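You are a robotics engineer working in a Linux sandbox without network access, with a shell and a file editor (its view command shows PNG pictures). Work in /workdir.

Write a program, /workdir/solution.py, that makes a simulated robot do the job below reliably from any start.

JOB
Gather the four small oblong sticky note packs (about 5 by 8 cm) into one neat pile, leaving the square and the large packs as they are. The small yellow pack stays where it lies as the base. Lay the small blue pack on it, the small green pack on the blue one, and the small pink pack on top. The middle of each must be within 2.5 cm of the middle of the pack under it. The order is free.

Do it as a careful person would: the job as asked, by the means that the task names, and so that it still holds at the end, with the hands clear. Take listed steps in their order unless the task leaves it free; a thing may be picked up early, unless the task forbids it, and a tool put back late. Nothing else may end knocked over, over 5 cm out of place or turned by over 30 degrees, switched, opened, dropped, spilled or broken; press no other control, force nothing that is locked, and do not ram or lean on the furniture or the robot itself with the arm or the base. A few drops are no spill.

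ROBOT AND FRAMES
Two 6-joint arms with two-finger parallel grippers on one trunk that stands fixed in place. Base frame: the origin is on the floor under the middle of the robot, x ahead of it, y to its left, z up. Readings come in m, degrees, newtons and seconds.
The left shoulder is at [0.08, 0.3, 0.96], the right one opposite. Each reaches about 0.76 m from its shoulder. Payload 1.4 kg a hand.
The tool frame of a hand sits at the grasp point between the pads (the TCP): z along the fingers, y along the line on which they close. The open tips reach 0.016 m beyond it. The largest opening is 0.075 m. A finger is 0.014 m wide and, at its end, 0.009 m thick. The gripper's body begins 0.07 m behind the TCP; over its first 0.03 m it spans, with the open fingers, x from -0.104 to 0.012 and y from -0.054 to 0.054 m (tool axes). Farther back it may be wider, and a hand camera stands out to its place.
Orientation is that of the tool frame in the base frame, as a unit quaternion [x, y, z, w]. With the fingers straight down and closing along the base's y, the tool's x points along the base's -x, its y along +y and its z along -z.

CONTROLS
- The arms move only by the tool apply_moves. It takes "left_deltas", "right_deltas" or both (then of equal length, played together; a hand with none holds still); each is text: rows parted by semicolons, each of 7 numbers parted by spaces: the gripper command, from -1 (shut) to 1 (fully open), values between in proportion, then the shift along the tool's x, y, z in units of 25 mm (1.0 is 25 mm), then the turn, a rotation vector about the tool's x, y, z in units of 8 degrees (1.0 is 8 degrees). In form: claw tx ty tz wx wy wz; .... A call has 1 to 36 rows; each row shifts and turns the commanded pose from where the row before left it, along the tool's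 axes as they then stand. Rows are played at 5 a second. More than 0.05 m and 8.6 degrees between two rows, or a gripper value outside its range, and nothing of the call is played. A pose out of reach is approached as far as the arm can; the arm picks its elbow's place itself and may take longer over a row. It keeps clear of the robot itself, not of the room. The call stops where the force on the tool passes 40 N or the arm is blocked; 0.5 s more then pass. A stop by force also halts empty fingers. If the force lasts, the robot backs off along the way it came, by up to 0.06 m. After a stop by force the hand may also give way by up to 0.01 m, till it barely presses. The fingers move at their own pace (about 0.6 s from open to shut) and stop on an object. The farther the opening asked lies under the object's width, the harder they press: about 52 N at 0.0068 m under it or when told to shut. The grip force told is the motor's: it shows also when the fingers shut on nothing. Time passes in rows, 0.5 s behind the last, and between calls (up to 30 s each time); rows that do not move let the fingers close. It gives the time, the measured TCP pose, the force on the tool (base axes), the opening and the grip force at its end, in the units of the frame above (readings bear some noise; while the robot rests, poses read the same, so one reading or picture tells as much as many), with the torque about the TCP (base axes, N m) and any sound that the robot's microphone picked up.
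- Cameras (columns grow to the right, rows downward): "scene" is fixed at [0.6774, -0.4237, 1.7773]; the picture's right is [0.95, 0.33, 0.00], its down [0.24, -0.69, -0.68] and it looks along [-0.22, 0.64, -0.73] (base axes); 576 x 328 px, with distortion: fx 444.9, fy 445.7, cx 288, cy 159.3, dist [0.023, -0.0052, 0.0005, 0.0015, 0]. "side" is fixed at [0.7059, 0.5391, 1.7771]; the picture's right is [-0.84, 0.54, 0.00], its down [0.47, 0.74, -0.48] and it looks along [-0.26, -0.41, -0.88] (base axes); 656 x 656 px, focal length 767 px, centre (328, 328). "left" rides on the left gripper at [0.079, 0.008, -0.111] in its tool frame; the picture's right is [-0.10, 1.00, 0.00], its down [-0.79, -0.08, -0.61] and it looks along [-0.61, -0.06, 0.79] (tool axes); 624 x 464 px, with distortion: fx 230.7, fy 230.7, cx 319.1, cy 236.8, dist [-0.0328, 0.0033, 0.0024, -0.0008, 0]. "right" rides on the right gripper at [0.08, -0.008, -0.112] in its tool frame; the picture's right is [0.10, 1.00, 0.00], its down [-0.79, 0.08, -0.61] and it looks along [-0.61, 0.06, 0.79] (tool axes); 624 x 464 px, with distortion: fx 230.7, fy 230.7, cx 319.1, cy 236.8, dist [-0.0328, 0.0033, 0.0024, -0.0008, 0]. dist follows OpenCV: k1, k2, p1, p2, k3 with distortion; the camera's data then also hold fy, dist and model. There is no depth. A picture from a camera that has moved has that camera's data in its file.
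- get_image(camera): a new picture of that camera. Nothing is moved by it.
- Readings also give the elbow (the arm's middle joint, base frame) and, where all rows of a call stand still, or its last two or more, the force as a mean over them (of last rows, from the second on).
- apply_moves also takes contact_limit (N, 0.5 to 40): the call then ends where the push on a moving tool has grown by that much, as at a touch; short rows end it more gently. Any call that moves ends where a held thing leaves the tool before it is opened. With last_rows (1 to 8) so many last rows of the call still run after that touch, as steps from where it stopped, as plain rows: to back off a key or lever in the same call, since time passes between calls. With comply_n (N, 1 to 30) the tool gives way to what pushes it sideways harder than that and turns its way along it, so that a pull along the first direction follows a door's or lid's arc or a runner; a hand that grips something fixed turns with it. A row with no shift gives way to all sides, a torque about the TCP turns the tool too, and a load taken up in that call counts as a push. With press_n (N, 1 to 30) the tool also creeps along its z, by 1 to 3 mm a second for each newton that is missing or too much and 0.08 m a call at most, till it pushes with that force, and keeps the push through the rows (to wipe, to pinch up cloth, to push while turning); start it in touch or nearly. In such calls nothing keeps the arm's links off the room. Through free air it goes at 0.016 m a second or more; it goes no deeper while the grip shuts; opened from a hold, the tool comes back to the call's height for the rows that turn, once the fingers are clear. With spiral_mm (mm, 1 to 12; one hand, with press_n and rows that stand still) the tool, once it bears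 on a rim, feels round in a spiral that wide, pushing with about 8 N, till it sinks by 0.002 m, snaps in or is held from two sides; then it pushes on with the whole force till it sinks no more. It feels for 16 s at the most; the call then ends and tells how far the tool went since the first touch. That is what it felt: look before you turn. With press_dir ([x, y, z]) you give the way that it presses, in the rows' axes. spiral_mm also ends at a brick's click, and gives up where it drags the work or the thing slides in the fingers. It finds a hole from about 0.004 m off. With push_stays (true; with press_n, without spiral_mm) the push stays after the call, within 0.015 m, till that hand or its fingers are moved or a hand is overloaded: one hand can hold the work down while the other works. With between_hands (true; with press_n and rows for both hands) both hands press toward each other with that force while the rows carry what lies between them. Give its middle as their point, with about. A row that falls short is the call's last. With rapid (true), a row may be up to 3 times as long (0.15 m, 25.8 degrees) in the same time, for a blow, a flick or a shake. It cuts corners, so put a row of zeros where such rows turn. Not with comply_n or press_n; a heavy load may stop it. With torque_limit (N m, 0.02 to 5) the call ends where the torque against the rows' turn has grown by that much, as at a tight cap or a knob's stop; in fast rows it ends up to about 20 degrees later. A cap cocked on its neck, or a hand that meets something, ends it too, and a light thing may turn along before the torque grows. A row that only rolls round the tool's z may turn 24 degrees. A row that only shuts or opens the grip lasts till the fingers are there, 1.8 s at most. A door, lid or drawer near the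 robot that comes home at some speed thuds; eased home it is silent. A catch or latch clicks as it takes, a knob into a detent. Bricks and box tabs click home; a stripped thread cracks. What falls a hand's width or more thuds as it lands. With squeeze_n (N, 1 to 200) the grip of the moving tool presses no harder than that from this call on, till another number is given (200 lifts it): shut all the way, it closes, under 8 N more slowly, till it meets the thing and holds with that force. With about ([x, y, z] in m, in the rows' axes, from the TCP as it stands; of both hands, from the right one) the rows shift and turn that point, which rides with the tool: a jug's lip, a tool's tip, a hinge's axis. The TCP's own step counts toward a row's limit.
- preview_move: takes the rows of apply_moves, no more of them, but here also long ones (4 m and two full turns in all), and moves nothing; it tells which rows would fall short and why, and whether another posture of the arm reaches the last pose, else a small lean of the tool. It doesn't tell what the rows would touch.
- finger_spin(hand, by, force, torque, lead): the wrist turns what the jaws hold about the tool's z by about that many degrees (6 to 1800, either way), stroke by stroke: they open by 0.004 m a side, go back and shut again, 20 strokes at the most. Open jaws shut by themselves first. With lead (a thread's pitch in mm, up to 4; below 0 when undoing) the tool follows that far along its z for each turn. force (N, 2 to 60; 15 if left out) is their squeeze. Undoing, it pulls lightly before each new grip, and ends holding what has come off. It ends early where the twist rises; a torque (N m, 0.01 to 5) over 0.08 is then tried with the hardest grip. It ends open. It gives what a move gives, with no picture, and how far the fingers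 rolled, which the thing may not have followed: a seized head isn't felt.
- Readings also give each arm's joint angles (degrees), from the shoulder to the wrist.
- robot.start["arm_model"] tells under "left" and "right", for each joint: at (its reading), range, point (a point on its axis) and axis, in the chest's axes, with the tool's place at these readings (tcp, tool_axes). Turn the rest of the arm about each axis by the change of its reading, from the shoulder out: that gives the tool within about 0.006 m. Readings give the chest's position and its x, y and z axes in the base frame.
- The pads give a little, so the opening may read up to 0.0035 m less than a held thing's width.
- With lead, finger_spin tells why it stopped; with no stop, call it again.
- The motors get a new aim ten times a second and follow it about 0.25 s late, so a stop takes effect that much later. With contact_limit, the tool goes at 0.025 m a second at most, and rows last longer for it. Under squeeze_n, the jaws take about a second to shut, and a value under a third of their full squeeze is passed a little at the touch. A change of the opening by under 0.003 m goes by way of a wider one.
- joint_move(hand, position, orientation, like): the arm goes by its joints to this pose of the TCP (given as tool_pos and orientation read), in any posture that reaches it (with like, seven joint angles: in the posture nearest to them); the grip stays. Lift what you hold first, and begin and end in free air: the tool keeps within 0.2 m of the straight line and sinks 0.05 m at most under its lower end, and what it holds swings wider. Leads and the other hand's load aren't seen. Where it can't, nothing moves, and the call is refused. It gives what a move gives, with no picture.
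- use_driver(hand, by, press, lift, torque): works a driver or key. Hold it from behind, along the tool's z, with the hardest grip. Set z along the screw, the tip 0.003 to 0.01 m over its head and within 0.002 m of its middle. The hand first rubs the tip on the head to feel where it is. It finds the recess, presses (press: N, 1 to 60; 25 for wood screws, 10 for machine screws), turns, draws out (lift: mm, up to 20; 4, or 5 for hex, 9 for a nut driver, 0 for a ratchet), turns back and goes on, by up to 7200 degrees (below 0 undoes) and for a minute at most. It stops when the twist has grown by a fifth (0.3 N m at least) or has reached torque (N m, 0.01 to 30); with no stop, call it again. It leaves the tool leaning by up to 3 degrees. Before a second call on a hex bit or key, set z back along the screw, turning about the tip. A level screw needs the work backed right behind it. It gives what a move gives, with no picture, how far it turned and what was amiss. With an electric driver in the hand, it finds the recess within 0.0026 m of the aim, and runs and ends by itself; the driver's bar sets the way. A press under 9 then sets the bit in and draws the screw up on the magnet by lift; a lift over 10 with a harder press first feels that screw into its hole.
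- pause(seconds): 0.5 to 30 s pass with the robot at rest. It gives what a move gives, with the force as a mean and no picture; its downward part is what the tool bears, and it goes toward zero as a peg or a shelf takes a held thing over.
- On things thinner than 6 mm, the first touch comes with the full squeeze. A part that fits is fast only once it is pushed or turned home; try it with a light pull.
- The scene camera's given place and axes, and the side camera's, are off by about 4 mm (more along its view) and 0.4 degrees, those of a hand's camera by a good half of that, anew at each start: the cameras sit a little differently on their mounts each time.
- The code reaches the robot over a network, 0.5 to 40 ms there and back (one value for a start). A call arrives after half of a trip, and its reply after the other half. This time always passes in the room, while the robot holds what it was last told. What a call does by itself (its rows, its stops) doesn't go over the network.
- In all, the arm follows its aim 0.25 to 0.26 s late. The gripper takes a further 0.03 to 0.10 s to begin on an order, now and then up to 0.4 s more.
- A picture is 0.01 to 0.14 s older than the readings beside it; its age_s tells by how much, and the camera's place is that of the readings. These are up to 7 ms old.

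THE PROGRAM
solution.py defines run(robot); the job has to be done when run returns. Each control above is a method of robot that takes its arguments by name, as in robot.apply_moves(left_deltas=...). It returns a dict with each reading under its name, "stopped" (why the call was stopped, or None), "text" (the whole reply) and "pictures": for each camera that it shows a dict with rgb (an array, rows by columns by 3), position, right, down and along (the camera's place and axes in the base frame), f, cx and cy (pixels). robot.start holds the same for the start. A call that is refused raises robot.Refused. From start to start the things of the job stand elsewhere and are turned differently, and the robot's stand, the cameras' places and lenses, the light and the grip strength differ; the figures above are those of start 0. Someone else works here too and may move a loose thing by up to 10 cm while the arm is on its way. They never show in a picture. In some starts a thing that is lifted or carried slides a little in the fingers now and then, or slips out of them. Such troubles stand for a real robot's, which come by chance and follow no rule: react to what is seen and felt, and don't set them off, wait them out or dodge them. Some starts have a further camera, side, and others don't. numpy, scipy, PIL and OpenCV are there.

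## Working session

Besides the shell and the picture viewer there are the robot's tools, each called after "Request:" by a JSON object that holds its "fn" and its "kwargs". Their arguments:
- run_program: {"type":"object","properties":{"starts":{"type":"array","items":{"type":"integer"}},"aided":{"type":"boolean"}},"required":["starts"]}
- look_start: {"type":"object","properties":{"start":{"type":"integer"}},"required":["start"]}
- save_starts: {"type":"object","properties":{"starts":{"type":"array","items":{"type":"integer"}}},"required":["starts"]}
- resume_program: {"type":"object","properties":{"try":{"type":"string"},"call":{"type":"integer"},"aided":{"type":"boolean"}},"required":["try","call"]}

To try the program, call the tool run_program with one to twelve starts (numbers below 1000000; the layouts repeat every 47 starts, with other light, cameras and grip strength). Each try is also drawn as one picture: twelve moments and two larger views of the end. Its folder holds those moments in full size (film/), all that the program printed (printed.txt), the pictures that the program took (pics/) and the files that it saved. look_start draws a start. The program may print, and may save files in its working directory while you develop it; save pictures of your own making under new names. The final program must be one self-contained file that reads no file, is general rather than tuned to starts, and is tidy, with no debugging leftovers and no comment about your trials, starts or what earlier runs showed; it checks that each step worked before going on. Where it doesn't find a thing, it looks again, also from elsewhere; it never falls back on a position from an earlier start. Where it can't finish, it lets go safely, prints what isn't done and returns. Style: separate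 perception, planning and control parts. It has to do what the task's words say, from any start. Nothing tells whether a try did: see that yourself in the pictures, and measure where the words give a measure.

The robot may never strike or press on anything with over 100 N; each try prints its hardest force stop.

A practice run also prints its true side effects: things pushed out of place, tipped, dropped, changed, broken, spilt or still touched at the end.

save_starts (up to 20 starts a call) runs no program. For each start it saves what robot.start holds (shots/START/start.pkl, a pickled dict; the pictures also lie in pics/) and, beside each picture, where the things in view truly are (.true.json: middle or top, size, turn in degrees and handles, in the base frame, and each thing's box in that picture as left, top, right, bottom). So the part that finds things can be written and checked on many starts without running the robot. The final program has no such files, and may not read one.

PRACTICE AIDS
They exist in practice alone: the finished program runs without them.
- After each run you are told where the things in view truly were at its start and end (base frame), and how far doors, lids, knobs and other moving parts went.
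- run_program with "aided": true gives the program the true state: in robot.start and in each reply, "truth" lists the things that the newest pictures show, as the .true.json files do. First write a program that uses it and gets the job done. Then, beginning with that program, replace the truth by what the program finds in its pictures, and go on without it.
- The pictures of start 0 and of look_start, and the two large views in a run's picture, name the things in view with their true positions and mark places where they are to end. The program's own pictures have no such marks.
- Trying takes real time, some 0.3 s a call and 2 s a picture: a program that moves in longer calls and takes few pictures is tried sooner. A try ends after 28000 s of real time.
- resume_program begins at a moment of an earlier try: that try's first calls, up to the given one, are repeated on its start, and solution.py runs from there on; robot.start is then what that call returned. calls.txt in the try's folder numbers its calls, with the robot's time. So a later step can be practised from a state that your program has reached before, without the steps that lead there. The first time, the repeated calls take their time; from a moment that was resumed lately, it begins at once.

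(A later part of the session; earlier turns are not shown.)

```bash
cd /workdir; d=$(ls -dt runs/* | head -1); echo $d; sed 's/np.float64//g' $d/dbg.txt
```

```text
runs/006_start1
mount [-0.0036  0.0006  0.0021]
h 0.9226307949250785 {'yellow': (array([0.6834, 0.3354, 0.9226]), (71.99554091421092)), 'blue': (array([0.6542, 0.178 , 0.9226]), (84.31925971556721)), 'green': (array([ 0.5775, -0.0118,  0.9226]), (1.534185683818435)), 'pink': (array([0.5972, 0.3326, 0.9226]), (90.3656906092222))}
--- blue -22 22 0.056 0.006 {} 0.026818989853943098 0.02696803209744092
blue [0.6489 0.1863 0.9226] 85.41121858691388 (0.5483870967741935, 1.0)
look [-2.2  7.1 -1.8] [-1.6  2.5  0.8]
seen tip [649.2 186.   33.5] hd -31.9 tilt 43.5 roll 0.0 F [-13.7, 1.1, -4.1] gap 0.0561 None slack 0.018
hover tip [655.5 178.7  21. ] hd -33.3 tilt 44.9 roll -0.3 F [2.8, -0.2, 3.2] gap 0.0561 None slack 0.021
d 0.006 tip [655.2 178.1  10. ] hd -33.6 tilt 44.7 roll -0.4 F [10.6, -1.4, 2.4] gap 0.0561 None slack 0.024
d 0.003 tip [656.5 178.2   9.6] hd -33.5 tilt 45.1 roll -0.2 F [7.3, -1.3, 2.7] gap 0.0561 None slack 0.025
d 0.000 tip [659.3 178.2   9.5] hd -33.4 tilt 45.7 roll -0.0 F [10.0, -1.7, 4.5] gap 0.0561 None slack 0.025
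d -0.003 tip [659.4 176.9   9.1] hd -33.9 tilt 46.1 roll 0.2 F [1.0, -0.1, 1.2] gap 0.0561 None slack 0.026
d -0.006 tip [661.8 177.2   9.5] hd -33.9 tilt 46.7 roll 0.4 F [5.2, -1.2, 2.8] gap 0.0561 None slack 0.026
look [-2.2  9.5 -1.7] [-1.7  3.3  0.3]
seen tip [661.6 179.5   9.6] hd -34.3 tilt 46.2 roll -0.2 F [5.2, -1.2, 2.8] gap 0.0561 None slack 0.027
twisted tip [657.5 179.2  11.7] hd 9.7 tilt 46.5 roll -0.6 F [-8.6, 3.0, -1.3] gap 0.0561 None slack 0.033
[([0.653, 0.181, 0.925], -96.0, 0), ([0.687, 0.336, 0.925], 72.0, 0), ([0.579, -0.01, 0.925], -179.0, 0), ([0.594, 0.335, 0.925], -90.0, 0)]
up tip [654.  179.   41.3] hd 9.6 tilt 45.5 roll -0.2 F [-9.5, 3.7, -3.3] gap 0.0561 None slack 0.020
blue [0.6442 0.1858 0.9226] 85.43046623504794 (0.7230769230769231, 1.0)
look [-2.7  9.  -5.4] [-1.2  2.5  0.8]
seen tip [653.8 178.7  37.7] hd 10.0 tilt 46.4 roll 0.2 F [-9.5, 3.7, -3.3] gap 0.0561 None slack 0.020
[([0.653, 0.181, 0.925], -96.0, 0), ([0.687, 0.336, 0.925], 72.0, 0), ([0.579, -0.01, 0.925], -179.0, 0), ([0.594, 0.335, 0.925], -90.0, 0)]
--- blue 0 0 0.02 0.006 {} 0.04602478677579841 0.072586538233404
blue [0.6489 0.1842 0.9226] 86.59734646606853 (0.5344827586206896, 0.9666666666666667)
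look [ 1.   5.2 -5.4] [-1.1  2.7  1.1]
seen tip [648.4 179.6  24.1] hd -10.3 tilt 43.5 roll -0.0 F [3.7, -0.8, 0.4] gap 0.02 None slack 0.034
hover tip [643.5 185.2  20.8] hd -11.2 tilt 44.7 roll -0.2 F [13.2, -4.1, 1.9] gap 0.02 None slack 0.046
d 0.006 tip [643.6 186.   15.4] hd -11.0 tilt 44.8 roll -0.0 F [7.9, -1.3, 0.4] gap 0.02 None slack 0.048
d 0.003 tip [644.1 186.1  14.5] hd -11.0 tilt 44.9 roll 0.0 F [7.0, -1.6, 1.1] gap 0.02 None slack 0.049
d 0.000 tip [643.6 186.   10.9] hd -11.0 tilt 44.8 roll -0.0 F [6.6, -1.5, 1.5] gap 0.02 None slack 0.051
d -0.003 tip [644.2 185.9   9.3] hd -11.0 tilt 45.1 roll 0.0 F [-2.5, -0.1, -0.3] gap 0.02 None slack 0.052
d -0.006 tip [644.3 185.6   7.5] hd -11.0 tilt 45.3 roll -0.1 F [7.6, -2.9, 3.0] gap 0.02 None slack 0.053
look [-4.6  4.9 -4.2] [-2.1  3.   0.3]
seen tip [638.7 185.    8.7] hd -11.8 tilt 45.3 roll -1.1 F [7.6, -2.9, 3.0] gap 0.02 None slack 0.054
twisted tip [616.  188.5   6. ] hd -11.0 tilt 45.1 roll -0.1 F [5.4, -0.8, 1.1] gap 0.02 None slack 0.074
[([0.652, 0.181, 0.925], -96.0, 0), ([0.687, 0.336, 0.925], 72.0, 0), ([0.579, -0.01, 0.925], -179.0, 0), ([0.594, 0.335, 0.925], -90.0, 0)]
up tip [614.7 188.3  36.4] hd -11.1 tilt 44.6 roll 0.0 F [-0.2, 1.4, -3.5] gap 0.02 None slack 0.060
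blue [0.6531 0.1798 0.9226] 84.76261988758519 (0.7884615384615384, 1.0)
look [ 0.   3.  -3.5] [-1.5  2.3 -1.1]
seen tip [619.4 186.3  37.2] hd -12.5 tilt 45.2 roll 0.7 F [-0.2, 1.4, -3.5] gap 0.02 None slack 0.060
[([0.652, 0.181, 0.925], -96.0, 0), ([0.687, 0.336, 0.925], 72.0, 0), ([0.579, -0.01, 0.925], -179.0, 0), ([0.594, 0.335, 0.925], -90.0, 0)]
--- pink -25 25 0.054 0.009 {} 0.05254868015063274 0.05041179857177003
pink [0.5927 0.333  0.9226] 89.91464839694754 (0.5, 1.0)
look [-0.  -1.4 -0.2] [-2.4  0.9 -0.7]
seen tip [596.5 326.7  52.1] hd -20.9 tilt 39.1 roll -0.1 F [-8.1, -0.6, -2.7] gap 0.0539 None slack 0.042
hover tip [597.7 334.2  16.2] hd -21.5 tilt 35.7 roll -0.1 F [-6.3, -1.4, -1.3] gap 0.0539 None slack 0.043
d 0.006 tip [598.3 333.3  14.9] hd -21.5 tilt 35.7 roll 0.1 F [5.4, 0.7, 1.2] gap 0.0539 None slack 0.043
d 0.003 tip [597.2 332.8  11.1] hd -21.6 tilt 35.4 roll -0.1 F [5.1, -0.2, 0.7] gap 0.0539 None slack 0.045
d 0.000 tip [598.  333.6   9.6] hd -21.5 tilt 35.7 roll 0.1 F [5.7, 0.9, 2.1] gap 0.0539 None slack 0.046
d -0.003 tip [599.8 333.3   9.4] hd -21.5 tilt 36.2 roll 0.3 F [5.4, 1.6, 2.3] gap 0.0539 None slack 0.046
d -0.006 tip [601.7 333.6   9.3] hd -21.6 tilt 36.7 roll 0.4 F [7.3, 0.1, 1.9] gap 0.0539 None slack 0.047
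d -0.009 tip [602.  332.8   8.9] hd -21.7 tilt 37.1 roll 0.7 F [6.2, 0.6, 4.1] gap 0.0539 None slack 0.049
look [ 0.  -0.8 -0.4] [-2.5  0.7 -0.7]
seen tip [602.1 333.3   8.7] hd -21.7 tilt 37.4 roll 0.6 F [6.2, 0.6, 4.1] gap 0.0539 None slack 0.049
twisted tip [600.2 336.1  11.2] hd 28.5 tilt 37.7 roll -0.4 F [-6.6, 1.3, -1.2] gap 0.0539 None slack 0.050
[([0.652, 0.181, 0.925], -96.0, 0), ([0.687, 0.336, 0.925], 72.0, 0), ([0.579, -0.01, 0.925], -179.0, 0), ([0.595, 0.336, 0.925], -80.0, 0)]
up tip [596.2 336.1  45.4] hd 28.6 tilt 37.0 roll -0.0 F [-6.9, 1.0, -2.3] gap 0.0539 None slack 0.034
pink [0.5949 0.3296 0.9226] 98.63751075507895 (0.5161290322580645, 1.0)
look [ 4.1 -1.7 -3.3] [-2.6  1.8 -0.2]
seen tip [599.9 335.2  42.4] hd 29.2 tilt 36.0 roll 0.4 F [-6.9, 1.0, -2.3] gap 0.0539 None slack 0.035
[([0.652, 0.181, 0.925], -96.0, 0), ([0.687, 0.336, 0.925], 72.0, 0), ([0.579, -0.01, 0.925], -179.0, 0), ([0.595, 0.336, 0.925], -80.0, 0)]
```

```bash
cd /workdir; ls; wc -l src/*.py exp.py dev.py; cat src/a_head.py src/b_vision.py
```

```text
colstat.py
dev.py
exp.py
explib.py
kin.py
lst.py
m.png
m2.png
m_scene.png
m_side.png
mont.py
mp.py
pics
reach.py
runs
shots
solution.py
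src
start0
t1.py
t2.py
t3.py
t4.py
t5.py
tips.py
   44 src/a_head.py
  300 src/b_vision.py
  132 src/c_scene.py
   69 src/d_eyes.py
   86 src/e_kin.py
   95 src/g_arm.py
   48 exp.py
   24 dev.py
  798 total
import copy

import cv2
import numpy as np
from scipy.spatial.transform import Rotation

BASE = "yellow"
LAYERS = ("blue", "green", "pink")           # from the bottom up
COLOURS = (BASE,) + LAYERS
PAPER = np.array([0.076, 0.051, 0.009])      # the coloured block of a small pack
THICK = 0.010                                # a pack with its wrapping
UP = np.array([0.0, 0.0, 1.0])


def rotation(vector):
    return Rotation.from_rotvec(vector).as_matrix()


def turn_between(first, second):
    """Rotation vector, in the base frame, that takes axes `first` to `second`."""
    return Rotation.from_matrix(second @ first.T).as_rotvec()


def direction(angle):
    return np.array([np.cos(angle), np.sin(angle), 0.0])


def fold(angle):
    """An angle between two undirected lines, within a quarter turn of zero."""
    return (angle + np.pi / 2) % np.pi - np.pi / 2


class Pose:
    """Place and axes of a tool frame."""

    def __init__(self, place, axes):
        self.place, self.axes = np.array(place, float), np.array(axes, float)

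    def apply(self, points):
        return self.place + np.asarray(points) @ self.axes.T

    def shifted(self, offset):
        return Pose(self.place + offset, self.axes)


# ---------------------------------------------------------------------------
# Perception: pictures, box models and their fit
# ---------------------------------------------------------------------------

HUES = {"pink": (-35, 22), "yellow": (36, 68), "green": (72, 150), "blue": (172, 216)}
CORNERS = np.array([[x, y, z] for x in (-.5, .5) for y in (-.5, .5) for z in (0., 1.)])


class Box:
    """A pack: the middle of its underside, its axes and its size."""

    def __init__(self, colour, foot, axes, size):
        self.colour = colour
        self.foot = np.array(foot, float)
        self.axes = np.array(axes, float)
        self.size = np.array(size, float)

    @property
    def yaw(self):
        return np.arctan2(self.axes[1, 0], self.axes[0, 0])

    @property
    def lean(self):
        return np.arccos(min(1.0, abs(self.axes[2, 2])))

    @property
    def top(self):
        return self.points(CORNERS)[:, 2].max()

    def points(self, unit):
        return self.foot + (unit * self.size) @ self.axes.T

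    def gap_to(self, points):
        """Level distance of points from the box's outline (negative inside)."""
        local = (np.asarray(points)[..., :2] - self.foot[:2]) @ rotation(UP * self.yaw)[:2, :2]
        over = np.abs(local) - self.size[:2] / 2
        return np.linalg.norm(np.maximum(over, 0), axis=-1) + np.minimum(over.max(-1), 0)

    def entry(self, origin, rays, grow=0.0):
        """Share of each ray's length at which it enters the box (inf for a miss)."""
        start = (origin - self.foot) @ self.axes - UP * self.size[2] / 2
        slope = rays @ self.axes
        slope = np.where(np.abs(slope) < 1e-9, 1e-9, slope)
        half = self.size / 2 + grow
        one, two = (-half - start) / slope, (half - start) / slope
        near, far = np.minimum(one, two).max(1), np.maximum(one, two).min(1)
        return np.where((near < far) & (near > 0), near, np.inf)


class View:
    """A picture with its camera, and how strongly each pixel shows each pack colour."""

    def __init__(self, picture):
        self.place = np.array(picture["position"], float)
        self.axes = Rotation.from_matrix(np.column_stack(
            [picture["right"], picture["down"], picture["along"]])).as_matrix()
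        self.focal = np.array([picture["f"], picture.get("fy", picture["f"])])
        self.centre = np.array([picture["cx"], picture["cy"]]) - 0.5
        self.dist = np.array(picture.get("dist", np.zeros(5)), float)
        self.rgb = self._balanced(np.asarray(picture["rgb"]))
        self.free = np.ones(self.rgb.shape[:2], np.uint8)   # 0 where the hand is in the way
        self.tint, self.strength = self._tints(self.rgb)

    @staticmethod
    def _balanced(rgb):
        image = rgb.astype(np.float32) / 255
        pixels = image[::3, ::3].reshape(-1, 3)
        high = pixels.max(1)
        grey = pixels[(high > 0.12) & (high < 0.95) & (pixels.min(1) > 0.65 * high)]
        if len(grey) > 100:
            image /= np.median(grey / grey.mean(1, keepdims=True), axis=0)
        return image

    @staticmethod
    def _tints(image):
        """Per colour: a measure that ignores shade (for edges) and one that does not."""
        hue, saturation, value = cv2.split(cv2.cvtColor(
            cv2.GaussianBlur(image, (0, 0), 0.6), cv2.COLOR_RGB2HSV))
        tint, strength = {}, {}
        for colour, (low, high) in HUES.items():
            off = np.abs((hue - (low + high) / 2 + 180) % 360 - 180)
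            window = np.clip(((high - low) / 2 - off) / 8 + 0.5, 0, 1)
            strength[colour] = saturation * value * window * (1.5 if colour == "green" else 1)
            tint[colour] = strength[colour] / (value + 0.4)
        return tint, strength

    def project(self, points):
        return self.pixels((points - self.place) @ self.axes)

    def pixels(self, local):
        flat = np.clip(local[..., :2] / np.maximum(local[..., 2:], 1e-4), -2.5, 2.5)
        x, y = flat[..., 0], flat[..., 1]
        k1, k2, p1, p2, k3 = self.dist
        r2 = x * x + y * y
        gain = 1 + r2 * (k1 + r2 * (k2 + r2 * k3))
        bent = np.stack([x * gain + 2 * p1 * x * y + p2 * (r2 + 2 * x * x),
                         y * gain + 2 * p2 * x * y + p1 * (r2 + 2 * y * y)], -1)
        return bent * self.focal + self.centre

    def on_plane(self, pixels, height):
        """Where the pixels' rays meet a level plane (nan where they don't)."""
        flat = cv2.undistortPoints(((pixels - self.centre) / self.focal).reshape(-1, 1, 2),
                                   np.eye(3), self.dist).reshape(-1, 2)
        rays = np.column_stack([flat, np.ones(len(flat))]) @ self.axes.T
        drop = np.where(rays[:, 2] < -0.05, rays[:, 2], np.nan)
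        return self.place + rays * ((height - self.place[2]) / drop)[:, None]

    def shows(self, pixels):
        return sample(self.free, pixels, cv2.INTER_NEAREST) > 0


def sample(image, pixels, mode=cv2.INTER_LINEAR):
    """The image's values at pixel positions, zero outside it."""
    flat = pixels.reshape(-1, 2).astype(np.float32)
    padded = np.concatenate([flat, np.zeros((256 - len(flat) % 256, 2), np.float32)])
    values = cv2.remap(image, padded.reshape(-1, 256, 2), None, mode).ravel()
    return values[:len(flat)].reshape(pixels.shape[:-1])


class Outline:
    """Points along a box's silhouette in a view, and the colour edges found near them."""

    def __init__(self, view, box, others, reach):
        self.view, self.box = view, box
        self.unit, self.normal = self._silhouette()
        self.length = len(self.unit)
        points = box.points(self.unit)
        pixels = view.project(points)
        seen = view.shows(pixels + 3 * self.normal) & view.shows(pixels - 3 * self.normal)
        rays = points - view.place
        for other in others:
            if other is not box and np.linalg.norm(other.foot - box.foot) < 0.25:
                entry = other.entry(view.place, rays, 0.001)
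                seen &= entry > 0.995 if other.colour != box.colour else np.isinf(entry)
        self.unit, self.normal, pixels = self.unit[seen], self.normal[seen], pixels[seen]
        self.visible = len(self.unit)
        offset, found = self._edges(pixels, reach)
        self.unit, self.normal = self.unit[found], self.normal[found]
        self.edge = pixels[found] + offset[found, None] * self.normal

    def _silhouette(self):
        corners = self.box.points(CORNERS)
        units, normals = [np.zeros((0, 3))], [np.zeros((0, 2))]
        if ((corners - self.view.place) @ self.view.axes[:, 2]).min() > 0.01:
            local = (corners - self.view.place) @ self.view.axes
            hull = cv2.convexHull((local[:, :2] / local[:, 2:] * 100).astype(np.float32),
                                  returnPoints=False).ravel()
            pixels = self.view.pixels(local)
            for a, b in zip(hull, np.roll(hull, -1)):
                length = np.linalg.norm(pixels[b] - pixels[a])
                count = int(np.clip((length - 2) / 3, 0, 14))
                if count:
                    share = (np.arange(count) + 1.0) / (count + 1)
                    along = (pixels[b] - pixels[a]) / length
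                    units.append(CORNERS[a] + share[:, None] * (CORNERS[b] - CORNERS[a]))
                    normals.append(np.tile([along[1], -along[0]], (count, 1)))
        return np.concatenate(units), np.concatenate(normals)

    def _edges(self, pixels, reach):
        """The clearest fall of the box's colour along each outward normal."""
        steps = np.arange(-reach - 2, reach + 2.1, 0.5)
        profile = sample(self.view.tint[self.box.colour],
                         pixels[:, None] + steps[:, None] * self.normal[:, None])
        inside = (profile[:, :-6] + profile[:, 1:-5] + profile[:, 2:-4]) / 3
        outside = (profile[:, 4:-2] + profile[:, 5:-1] + profile[:, 6:]) / 3
        fall, steps = inside - outside, steps[3:-3]
        peak = (fall[:, 1:-1] >= fall[:, :-2]) & (fall[:, 1:-1] > fall[:, 2:])
        merit = peak * fall[:, 1:-1] * (1 - 0.5 * np.abs(steps[1:-1]) / reach)
        best, rows = merit.argmax(1) + 1, np.arange(len(pixels))
        before, at, after = (fall[rows, best + shift] for shift in (-1, 0, 1))
        offset = steps[best] + 0.25 * (after - before) / np.maximum(2 * at - before - after, 1e-6)
        found = (merit.max(1) > 0) & (at > 0.035) & (at > 0.25 * inside[rows, best])
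        return offset - EDGE_BIAS, found

    def misfit(self):
        return ((self.view.project(self.box.points(self.unit)) - self.edge) * self.normal).sum(1)

    def support(self):
        """How many silhouette points lie on an edge."""
        return int((np.abs(self.misfit()) < 1.5).sum())


EDGE_BIAS = 0.3     # pixels by which a bright pack spreads over a dark ground


def freedom(shift=0.0, rise=0.0, lean=0.0, yaw=0.0, size=0.0, thickness=0.0):
    """How far a box is expected to be off, in the order of its nine unknowns."""
    return np.array([shift, shift, rise, lean, lean, yaw, size, size, thickness])


def fit(views, boxes, loose_views=(), loose_boxes=(), reaches=(6, 4, 3, 2), others=(),
        rise=0.0):
    """Move cameras and boxes until the silhouettes lie on the colour edges.

    loose_views and loose_boxes pair those that may move with their expected errors;
    with `rise`, all boxes may also go up or down together. Returns that common rise.
    """
    slot, spreads = {}, [np.array([rise])]
    for thing, spread in list(loose_views) + list(loose_boxes):
        slot[id(thing)] = sum(len(s) for s in spreads)
        spreads.append(np.asarray(spread, float))
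    spread = np.concatenate(spreads)
    total = np.zeros(len(spread))
    for reach in reaches:
        outlines = [Outline(view, box, list(boxes) + list(others), reach)
                    for view in views for box in boxes]
        outlines = [outline for outline in outlines if len(outline.unit)]
        for _ in range(3 if outlines else 0):
            matrix, vector = np.eye(len(spread)), -total
            for outline in outlines:
                index, slopes = _slopes(outline, slot)
                slopes = slopes * spread[index]
                misfit = outline.misfit()
                weight = 1 / (1 + (misfit / (0.3 * reach + 0.2)) ** 2) ** 2
                matrix[np.ix_(index, index)] += slopes.T @ (slopes * weight[:, None])
                vector[index] -= slopes.T @ (misfit * weight)
            step = np.linalg.solve(matrix, vector)
            total += step
            step *= spread
            for view, _ in loose_views:
                part = step[slot[id(view)]:]
                view.place = view.place + part[:3]
                view.axes = rotation(part[3:6]) @ view.axes
            for box, _ in loose_boxes:
                part = step[slot[id(box)]:]
                box.foot = box.foot + part[:3]
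                box.axes = rotation(part[3:6]) @ box.axes
                box.size = np.maximum(box.size + part[6:9], 0.004)
            for box in boxes:
                box.foot = box.foot + UP * step[0]
    return total[0] * rise


def _slopes(outline, slot):
    """Which unknowns an outline's misfits depend on, and how."""
    view, box = outline.view, outline.box
    points = box.points(outline.unit)
    moved = view.project(points[:, None] + 1e-5 * np.eye(3)) - view.project(points)[:, None]
    pull = (moved * outline.normal[:, None]).sum(2) / 1e-5
    index, columns = [0], [pull[:, 2:]]
    if id(view) in slot:
        index += range(slot[id(view)], slot[id(view)] + 6)
        columns += [-pull, -np.cross(points - view.place, pull)]
    if id(box) in slot:
        index += range(slot[id(box)], slot[id(box)] + 9)
        columns += [pull, np.cross(points - box.foot, pull), pull @ box.axes * outline.unit]
    return index, np.hstack(columns)


def patches(view, colour, height):
    """Boxes standing at `height`, as first guesses for the patches of one colour."""
    strength = view.strength[colour] * view.free
    guesses = []
    for level in (0.07, 0.11, 0.16, 0.22, 0.29, 0.37):
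        mask = cv2.morphologyEx((strength > level).astype(np.uint8), cv2.MORPH_OPEN,
                                np.ones((3, 3), np.uint8))
        for contour in cv2.findContours(mask, cv2.RETR_EXTERNAL, cv2.CHAIN_APPROX_NONE)[0]:
            area = cv2.contourArea(contour)
            if area < 40:
                continue
            points = view.on_plane(contour[:, 0].astype(float), height + PAPER[2] * 0.6)
            if not np.isfinite(points).all():
                continue
            flat = (points[:, :2] * 1000).astype(np.float32)
            middle, sides, angle = cv2.minAreaRect(flat)
            if (min(sides) < 28 or max(sides) > 165 or np.hypot(*middle) > 1100
                    or cv2.contourArea(flat) < 0.6 * sides[0] * sides[1]):
                continue
            yaw = np.radians(angle + (90 if sides[1] > sides[0] else 0))
            box = Box(colour, [middle[0] / 1000, middle[1] / 1000, height], rotation(UP * yaw),
                      [max(sides) / 1000, min(sides) / 1000, PAPER[2]])
            if not any(alike(box, guess, 0.007) for guess in guesses):
                guesses.append(box)
    return guesses


def alike(first, second, tolerance):
    """Whether two boxes have much the same outline."""
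    corners = first.points(CORNERS)[:, None, :2] - second.points(CORNERS)[:, :2]
    return np.linalg.norm(corners, axis=2).min(1).max() < tolerance


def clearness(view, box):
    """Share of a box's whole silhouette on which its colour ends at no other pack's."""
    outline = Outline(view, box, (), 2)
    if outline.length < 8:
        return 0.0
    beyond = outline.edge + 3 * outline.normal
    bare = np.max([sample(tint, beyond) for tint in view.tint.values()], axis=0) < 0.1
    return ((np.abs(outline.misfit()) < 1.5) * (0.4 + 0.6 * bare)).sum() / outline.length


def filled(view, box):
    """Share of the visible top of a box that has its colour."""
    grid = np.linspace(-0.35, 0.35, 5)
    pixels = view.project(box.points(np.array([[x, y, 1.0] for x in grid for y in grid])))
    seen = view.shows(pixels)
    return (sample(view.tint[box.colour], pixels[seen]) > 0.05).mean() if seen.any() else 0.0
```

```bash
cd /workdir; cat src/c_scene.py src/d_eyes.py src/e_kin.py src/g_arm.py
```

```text
# ---------------------------------------------------------------------------
# Perception: the hand in its own picture, and the map of the shelf
# ---------------------------------------------------------------------------

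# Two edges of a finger in tool axes, with y counted outward from its pad.
FINGER_EDGES = (np.array([[-6.3, 0, 14], [-14.8, 0, 4], [-27.2, 0, -15], [-40.6, 0, -35]]) / 1000,
                np.array([[7, 2.4, 12], [7, 5, -6], [7, 14.9, -35]]) / 1000)
FINGER_HULL = np.array([[8, -2, 19], [8, 5, 19], [-9, -2, 19], [-18, -2, 4], [-60, -2, -55],
                        [9, 30, -55], [9, -2, -55]]) / 1000

FIXED_CAMERA_ERROR = np.array([0.005] * 3 + [np.radians(0.5)] * 3)
HAND_CAMERA_ERROR = np.array([0.006] * 3 + [np.radians(3.0)] * 3)


def on_fingers(shape, pose, gap):
    """A shape placed on each of the two fingers, in the base frame."""
    return [pose.apply((shape + [0, gap / 2, 0]) * [1, side, 1]) for side in (-1, 1)]


def mask_fingers(view, pose, gap):
    for hull in on_fingers(FINGER_HULL, pose, gap):
        cv2.fillConvexPoly(view.free, cv2.convexHull(view.project(hull).astype(np.int32)), 0)


def mount_error(shots):
    """How far the hand camera sits from its given place, in tool axes.

    Found by laying the fingers' known edges on the pictures: (view, pose, gap) each.
    """
    edges = []
    for view, pose, gap in shots:
        grey = cv2.GaussianBlur(np.sqrt(view.rgb.mean(2)), (0, 0), 0.8)
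        lines = [line for edge in FINGER_EDGES for line in on_fingers(edge, pose, gap)]
        share = (np.arange(6)[:, None] + 0.5) / 6
        pieces = [(a, b) for line in lines for a, b in zip(line, line[1:])]
        points = np.concatenate([a + share * (b - a) for a, b in pieces])
        along = np.repeat([view.project(b) - view.project(a) for a, b in pieces], 6, axis=0)
        edges.append((points, along / np.linalg.norm(along, axis=1, keepdims=True),
                      cv2.Sobel(grey, -1, 1, 0) / 8, cv2.Sobel(grey, -1, 0, 1) / 8))
    best = np.zeros(3)
    for step, count in ((0.0012, 6), (0.0003, 4)):
        line = np.arange(-count, count + 1) * step
        shifts = best + np.stack(np.meshgrid(line, line, line), -1).reshape(-1, 3)
        score = np.zeros(len(shifts))
        for (view, pose, _), (points, along, across, down) in zip(shots, edges):
            pixels = view.project(points - (shifts @ pose.axes.T)[:, None])
            slope = sample(across, pixels) * along[:, 1] - sample(down, pixels) * along[:, 0]
            score += np.sqrt(np.abs(slope) + 0.002).mean(1)
        best = shifts[(score * (1 - 0.004 * ((shifts / 0.0025) ** 2).sum(1))).argmax()]
    return best


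def align(view, boxes, shift, turn, tries):
    """Coarse search for the camera pose under which the boxes cover their colours."""
    inner = np.array([[x, y, 0.7] for x in (-.33, 0, .33) for y in (-.28, .28)])
    outer = np.array([[.68, 0, 1], [-.68, 0, 1], [0, .75, 1], [0, -.75, 1]])
    weights = np.array([1.0] * len(inner) + [-0.8] * len(outer))
    masks = {colour: cv2.GaussianBlur(np.clip(tint / 0.1 - 0.3, 0, 1), (0, 0), 2)
             for colour, tint in view.tint.items()}
    random = np.random.default_rng(0)
    start = np.array([shift, shift, 0.7 * shift, turn, turn, turn])
    draws = random.normal(size=(tries, 6)) * start
    draws[0] = 0
    for narrowing in (0.4, 0.3, 0.2, 0.12, 0.07, 0.04, None):
        axes = rotation(draws[:, 3:]) @ view.axes
        score = -0.25 * ((draws / start) ** 2).sum(1)
        for box in boxes:
            points = box.points(np.concatenate([inner, outer])) - view.place
            pixels = view.pixels((points - draws[:, None, :3]) @ axes)
            score += sample(masks[box.colour], pixels) @ weights
        elite = draws[np.argsort(-score)[:tries // 50]]
        if narrowing:
            draws = np.repeat(elite, 50, axis=0)
            draws[np.arange(len(draws)) % 50 > 0] += (
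                random.normal(size=(len(elite) * 49, 6)) * start * narrowing)
    view.place = view.place + elite[0, :3]
    view.axes = rotation(elite[0, 3:]) @ view.axes


def candidates(view, height, colours=COLOURS):
    """Boxes of any size that fit the view's colour patches, with how clearly they do."""
    found = []
    for colour in colours:
        for box in patches(view, colour, height):
            fit([view], [box], (), [(box, freedom(0.01, yaw=0.3, size=0.01))], (4, 3, 2))
            if box.size[1] > box.size[0]:
                box.axes, box.size = box.axes @ rotation(UP * np.pi / 2), box.size[[1, 0, 2]]
            found.append((clearness(view, box) * filled(view, box), box))
    return sorted(found, key=lambda pair: -pair[0])


def smallness(box, scale=1.0, spread=0.005):
    """1 for a box with just the outline of a small pack, falling to 0 for others."""
    return np.exp(-0.5 * (((box.size[:2] * scale - PAPER[:2]) / spread) ** 2).sum())


def shelf_height(views, guess):
    """The height at which most colours show a patch with the size of a small pack."""
    heights = guess + np.arange(-0.2, 0.2, 0.004)
    votes = np.zeros(len(heights))
    for view in views:
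        found = candidates(view, guess)
        scales = (view.place[2] - heights) / (view.place[2] - guess)
        for colour in COLOURS:
            votes += [max([clear * smallness(box, scale, 0.004) for clear, box in found
                           if box.colour == colour], default=0) for scale in scales]
    return heights[votes.argmax()] if votes.max() > 0.5 else None


def overlap(first, second):
    """Share of the smaller of two outlines that the other covers."""
    shapes = [cv2.convexHull((box.points(CORNERS)[:, :2] * 1000).astype(np.float32))
              for box in (first, second)]
    return cv2.intersectConvexConvex(*shapes)[0] / min(cv2.contourArea(s) for s in shapes)


def sort_out(views, height):
    """The small pack of each colour, as far as seen, and the other packs."""
    found = [pair for view in views for pair in candidates(view, height) if pair[0] > 0.4]
    small, others = {}, []
    for colour in COLOURS:
        rated = [(clear ** 2 * smallness(box), box) for clear, box in found if box.colour == colour]
        merit, box = max(rated, key=lambda pair: pair[0], default=(0, None))
        if merit > 0.2:
            small[colour] = Box(colour, box.foot, box.axes, PAPER)
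    for _, box in sorted(found, key=lambda pair: -pair[0] ** 2 * pair[1].size[:2].prod()):
        if all(overlap(box, known) < (0.3 if known.colour == box.colour else 0.7)
               for known in others + list(small.values())):
            others.append(box)
    return small, others


def search(views, box, others, shift, turn, seeds=(), tries=1500):
    """Slide and turn a box in its own plane to where it best covers its colour."""
    inner = np.array([[x, y, 1.0] for x in (-.42, -.2, 0, .2, .42) for y in (-.38, 0, .38)])
    outer = np.array([[x, y, 1.0] for x in (-.35, 0, .35) for y in (-.72, .72)]
                     + [[x, y, 1.0] for x in (-.65, .65) for y in (-.25, .25)])
    weights = np.array([1.0] * len(inner) + [-0.6] * len(outer))
    local = np.concatenate([inner, outer]) * box.size
    masks = []
    for view in views:
        mask = np.clip(view.tint[box.colour] / 0.1 - 0.3, 0, 1)
        for other in others:
            corners = other.points(CORNERS)
            if other.colour == box.colour and ((corners - view.place) @ view.axes[:, 2]).min() > 0.01:
                cv2.fillConvexPoly(mask, cv2.convexHull(view.project(corners).astype(np.int32)), 0)
        masks.append(cv2.GaussianBlur(mask, (0, 0), 1))
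    random = np.random.default_rng(0)
    start = np.array([shift, shift, turn])
    draws = random.normal(size=(tries, 3)) * start
    draws[0] = 0
    for row, seed in enumerate(seeds[:tries - 1], 1):
        draws[row] = [*((seed.foot - box.foot) @ box.axes)[:2], fold(seed.yaw - box.yaw)]
    for narrowing in (0.012, 0.007, 0.004, 0.002, None):
        flat = local @ rotation(draws[:, 2:] * UP).transpose(0, 2, 1) + draws[:, None] * [1, 1, 0]
        points = box.foot + flat @ box.axes.T
        score = -0.1 * np.linalg.norm(draws / start, axis=1)
        for view, mask in zip(views, masks):
            score += sample(mask, view.project(points)) @ weights
        elite = draws[np.argsort(-score)[:tries // 50]]
        if narrowing:
            draws = np.repeat(elite, 50, axis=0)
            draws[np.arange(len(draws)) % 50 > 0] += (
                random.normal(size=(len(elite) * 49, 3)) * np.array([1, 1, 25]) * narrowing)
    return Box(box.colour, box.foot + box.axes @ (elite[0] * [1, 1, 0]),
               box.axes @ rotation(UP * elite[0, 2]), box.size)


def agreement(view, box, others):
    """Share of a box's visible silhouette that lies on edges, and the share that is visible."""
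    outline = Outline(view, box, others, 2)
    return outline.support() / max(outline.visible, 1), outline.visible / max(outline.length, 1)


class Eyes:
    """Keeps the map of the packs, and the arm's true place in it, up to date."""

    def __init__(self, robot, arm, height, small, others):
        self.robot, self.arm = robot, arm
        self.height, self.small, self.others = height, small, others
        self.mount = np.zeros(3)

    @property
    def boxes(self):
        return list(self.small.values()) + self.others

    def hand_view(self):
        """A new picture from the hand, with its camera where the hand is believed to be."""
        arm = self.arm
        view = View(self.robot.get_image(camera=arm.side)["pictures"][arm.side])
        read, pose = arm.read_pose, arm.pose
        view.place = pose.apply((view.place - read.place) @ read.axes + self.mount)
        view.axes = arm.twist @ view.axes
        mask_fingers(view, pose, arm.gap)
        view.hand = Pose((pose.place - view.place) @ view.axes, view.axes.T @ pose.axes)
        return view

    @staticmethod
    def hand_in(view):
        return Pose(view.place + view.axes @ view.hand.place, view.axes @ view.hand.axes)

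# ---------------------------------------------------------------------------
# Planning: what the arm can reach
# ---------------------------------------------------------------------------

OPEN = 0.075
TIP = np.array([0.006, 0.0, 0.016])          # the fingers' lowest point when they lean


class Stance:
    """The hand with level jaws: where its fingertips are, which way and how far it leans."""

    def __init__(self, tip, heading, tilt):
        self.tip, self.heading, self.tilt = np.array(tip, float), heading, tilt

    @classmethod
    def of(cls, pose):
        heading = np.arctan2(-pose.axes[0, 1], pose.axes[1, 1])
        fingers = pose.axes[:, 2]
        return cls(pose.apply(TIP), heading, np.arctan2(fingers @ direction(heading), -fingers[2]))

    @property
    def pose(self):
        fingers = np.sin(self.tilt) * direction(self.heading) - np.cos(self.tilt) * UP
        jaws = direction(self.heading + np.pi / 2)
        axes = np.column_stack([np.cross(jaws, fingers), jaws, fingers])
        return Pose(self.tip - axes @ TIP, axes)

    def raised(self, height):
        return Stance(self.tip + UP * height, self.heading, self.tilt)

    def toward(self, other, share):
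        return Stance(self.tip + share * (other.tip - self.tip),
                      self.heading + share * (other.heading - self.heading),
                      self.tilt + share * (other.tilt - self.tilt))


class Reach:
    """Closed-form inverse kinematics of one arm, with its lengths from the robot's model."""

    def __init__(self, start, side):
        model = start["arm_model"][side]
        point, axis = np.array(model["point"]), np.array(model["axis"])
        tool_axes = np.array(model["tool_axes"]).T
        self.origin = np.array(start["chest position"]) + [point[0, 0], point[0, 1], point[1, 2]]
        self.shoulder = np.linalg.norm((point[1] - point[0])[:2])
        upper, fore = point[3] - point[1], point[4] - point[3]
        self.upper, self.fore = np.linalg.norm(upper), np.linalg.norm(fore)
        wrist = point[5] + axis[5] * ((point[6] - point[5]) @ axis[5])
        self.link = np.linalg.norm(wrist - point[4])
        self.wrist = (wrist - model["tcp"]) @ tool_axes
        self.elbow_zero = np.radians(model["at"][3]) - np.arccos(
            upper @ fore / (self.upper * self.fore))
        self.pitch_limit = np.radians(model["range"][4][1] - 3)
        self.swing_limit = np.radians(model["range"][5][1] - 90 - 5)
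        self.roll_limit = np.radians(model["range"][6][1] - 5)

    def bearing(self, place):
        return np.arctan2(place[1] - self.origin[1], place[0] - self.origin[0])

    def distance(self, place):
        return np.hypot(*(place[:2] - self.origin[:2])) - self.shoulder

    def slack(self, pose):
        """Room left to the nearest limit, in metres (a radian counts as 0.1 m); negative if none."""
        wrist = pose.apply(self.wrist)
        out = direction(self.bearing(wrist))
        fingers = pose.axes[:, 2]
        swing = np.arcsin(fingers[1] * out[0] - fingers[0] * out[1])
        lean = np.arctan2(fingers @ out, -fingers[2])
        unrolled = -np.cos(lean) * out - np.sin(lean) * UP
        roll = np.arccos(np.clip(pose.axes[:, 0] @ unrolled, -1, 1))
        ahead = self.distance(wrist) - self.link * np.sin(lean)
        above = wrist[2] - self.origin[2] + self.link * np.cos(lean)
        span = np.hypot(ahead, above)
        stretch = self.upper + self.fore - 0.004 - span
        if stretch < 0:
            return stretch
        bend = np.arccos((span ** 2 - self.upper ** 2 - self.fore ** 2)
                         / (2 * self.upper * self.fore))
        shoulder = np.arctan2(ahead, above) - np.arctan2(
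            self.fore * np.sin(bend), self.upper + self.fore * np.cos(bend))
        pitch = np.pi - lean - shoulder - bend - self.elbow_zero
        return min(stretch, 0.1 * (self.pitch_limit - abs(pitch)),
                   0.1 * (self.swing_limit - abs(swing)), 0.1 * (self.roll_limit - roll))


# ---------------------------------------------------------------------------
# Control: moving one arm
# ---------------------------------------------------------------------------

class Arm:
    """One arm, commanded in the frame of the map.

    `offset` and `twist` say how far the hand truly is from its reading, as last seen.
    """

    def __init__(self, robot, side):
        self.robot, self.side = robot, side
        self.reach = Reach(robot.start, side)
        self.reading = robot.start
        self.offset, self.twist = np.zeros(3), np.eye(3)
        self.aim = self.read_pose        # where the present command leaves the tool in free air
        self.opening = OPEN

    @property
    def read_pose(self):
        return Pose(self.reading[self.side + "_tool_pos"],
                    Rotation.from_quat(self.reading[self.side + "_orientation"]).as_matrix())

    @property
    def pose(self):
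        return self._true(self.read_pose)

    @property
    def stance(self):
        return Stance.of(self.pose)

    @property
    def gap(self):
        return self.reading[self.side + "_finger_gap"]

    def _true(self, pose):
        return Pose(pose.place + self.offset, self.twist @ pose.axes)

    def _as_read(self, pose):
        return Pose(pose.place - self.offset, self.twist.T @ pose.axes)

    def seen_at(self, pose):
        self.offset = pose.place - self.read_pose.place
        self.twist = pose.axes @ self.read_pose.axes.T

    def slack(self, stance):
        return self.reach.slack(self._as_read(stance.pose))

    def move(self, *stances, step=0.02, turn=0.1, touching=False, **options):
        """Go through the stances, `step` metres or `turn` radians a row at the most."""
        rows, last = [], Stance.of(self._true(self.aim))
        for stance in stances:
            count = int(max(np.linalg.norm(stance.tip - last.tip) / step, np.hypot(
                stance.heading - last.heading, stance.tilt - last.tilt) / turn)) + 1
            for share in np.arange(1, count + 1) / count:
                rows += self._rows_to(self._as_read(last.toward(stance, share).pose))
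            last = stance
        self._play(rows, **options)
        if not touching:
            self.aim = self.read_pose

    def settle(self, stance, tolerance=0.002, tries=3, **options):
        """Move to a stance and take up what the joints' friction leaves over."""
        for _ in range(tries):
            self.move(stance, **options)
            if np.linalg.norm(self.stance.tip - stance.tip) < tolerance:
                break

    def set_opening(self, opening, rows=1):
        self.opening = opening
        self._play([np.zeros(6)] * rows)

    def _rows_to(self, pose):
        turn = Rotation.from_matrix(self.aim.axes.T @ pose.axes).as_rotvec()
        count = int(max(np.linalg.norm(turn) / 0.14,
                        np.linalg.norm(pose.place - self.aim.place) / 0.045)) + 1
        rows, axes = [], self.aim.axes
        for _ in range(count):
            rows.append(np.concatenate([(pose.place - self.aim.place) @ axes / 0.025,
                                        np.degrees(turn) / 8]) / count)
            axes = axes @ rotation(turn / count)
        self.aim = pose
        return rows

    def _play(self, rows, **options):
        claw = 2 * self.opening / OPEN - 1
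        for first in range(0, len(rows), 36):
            text = "; ".join(" ".join(f"{value:.5f}" for value in (claw, *row))
                             for row in rows[first:first + 36])
            self.reading = self.robot.apply_moves(**{self.side + "_deltas": text}, **options)
            if self.reading["stopped"]:
                self.aim = self.read_pose
                break
```

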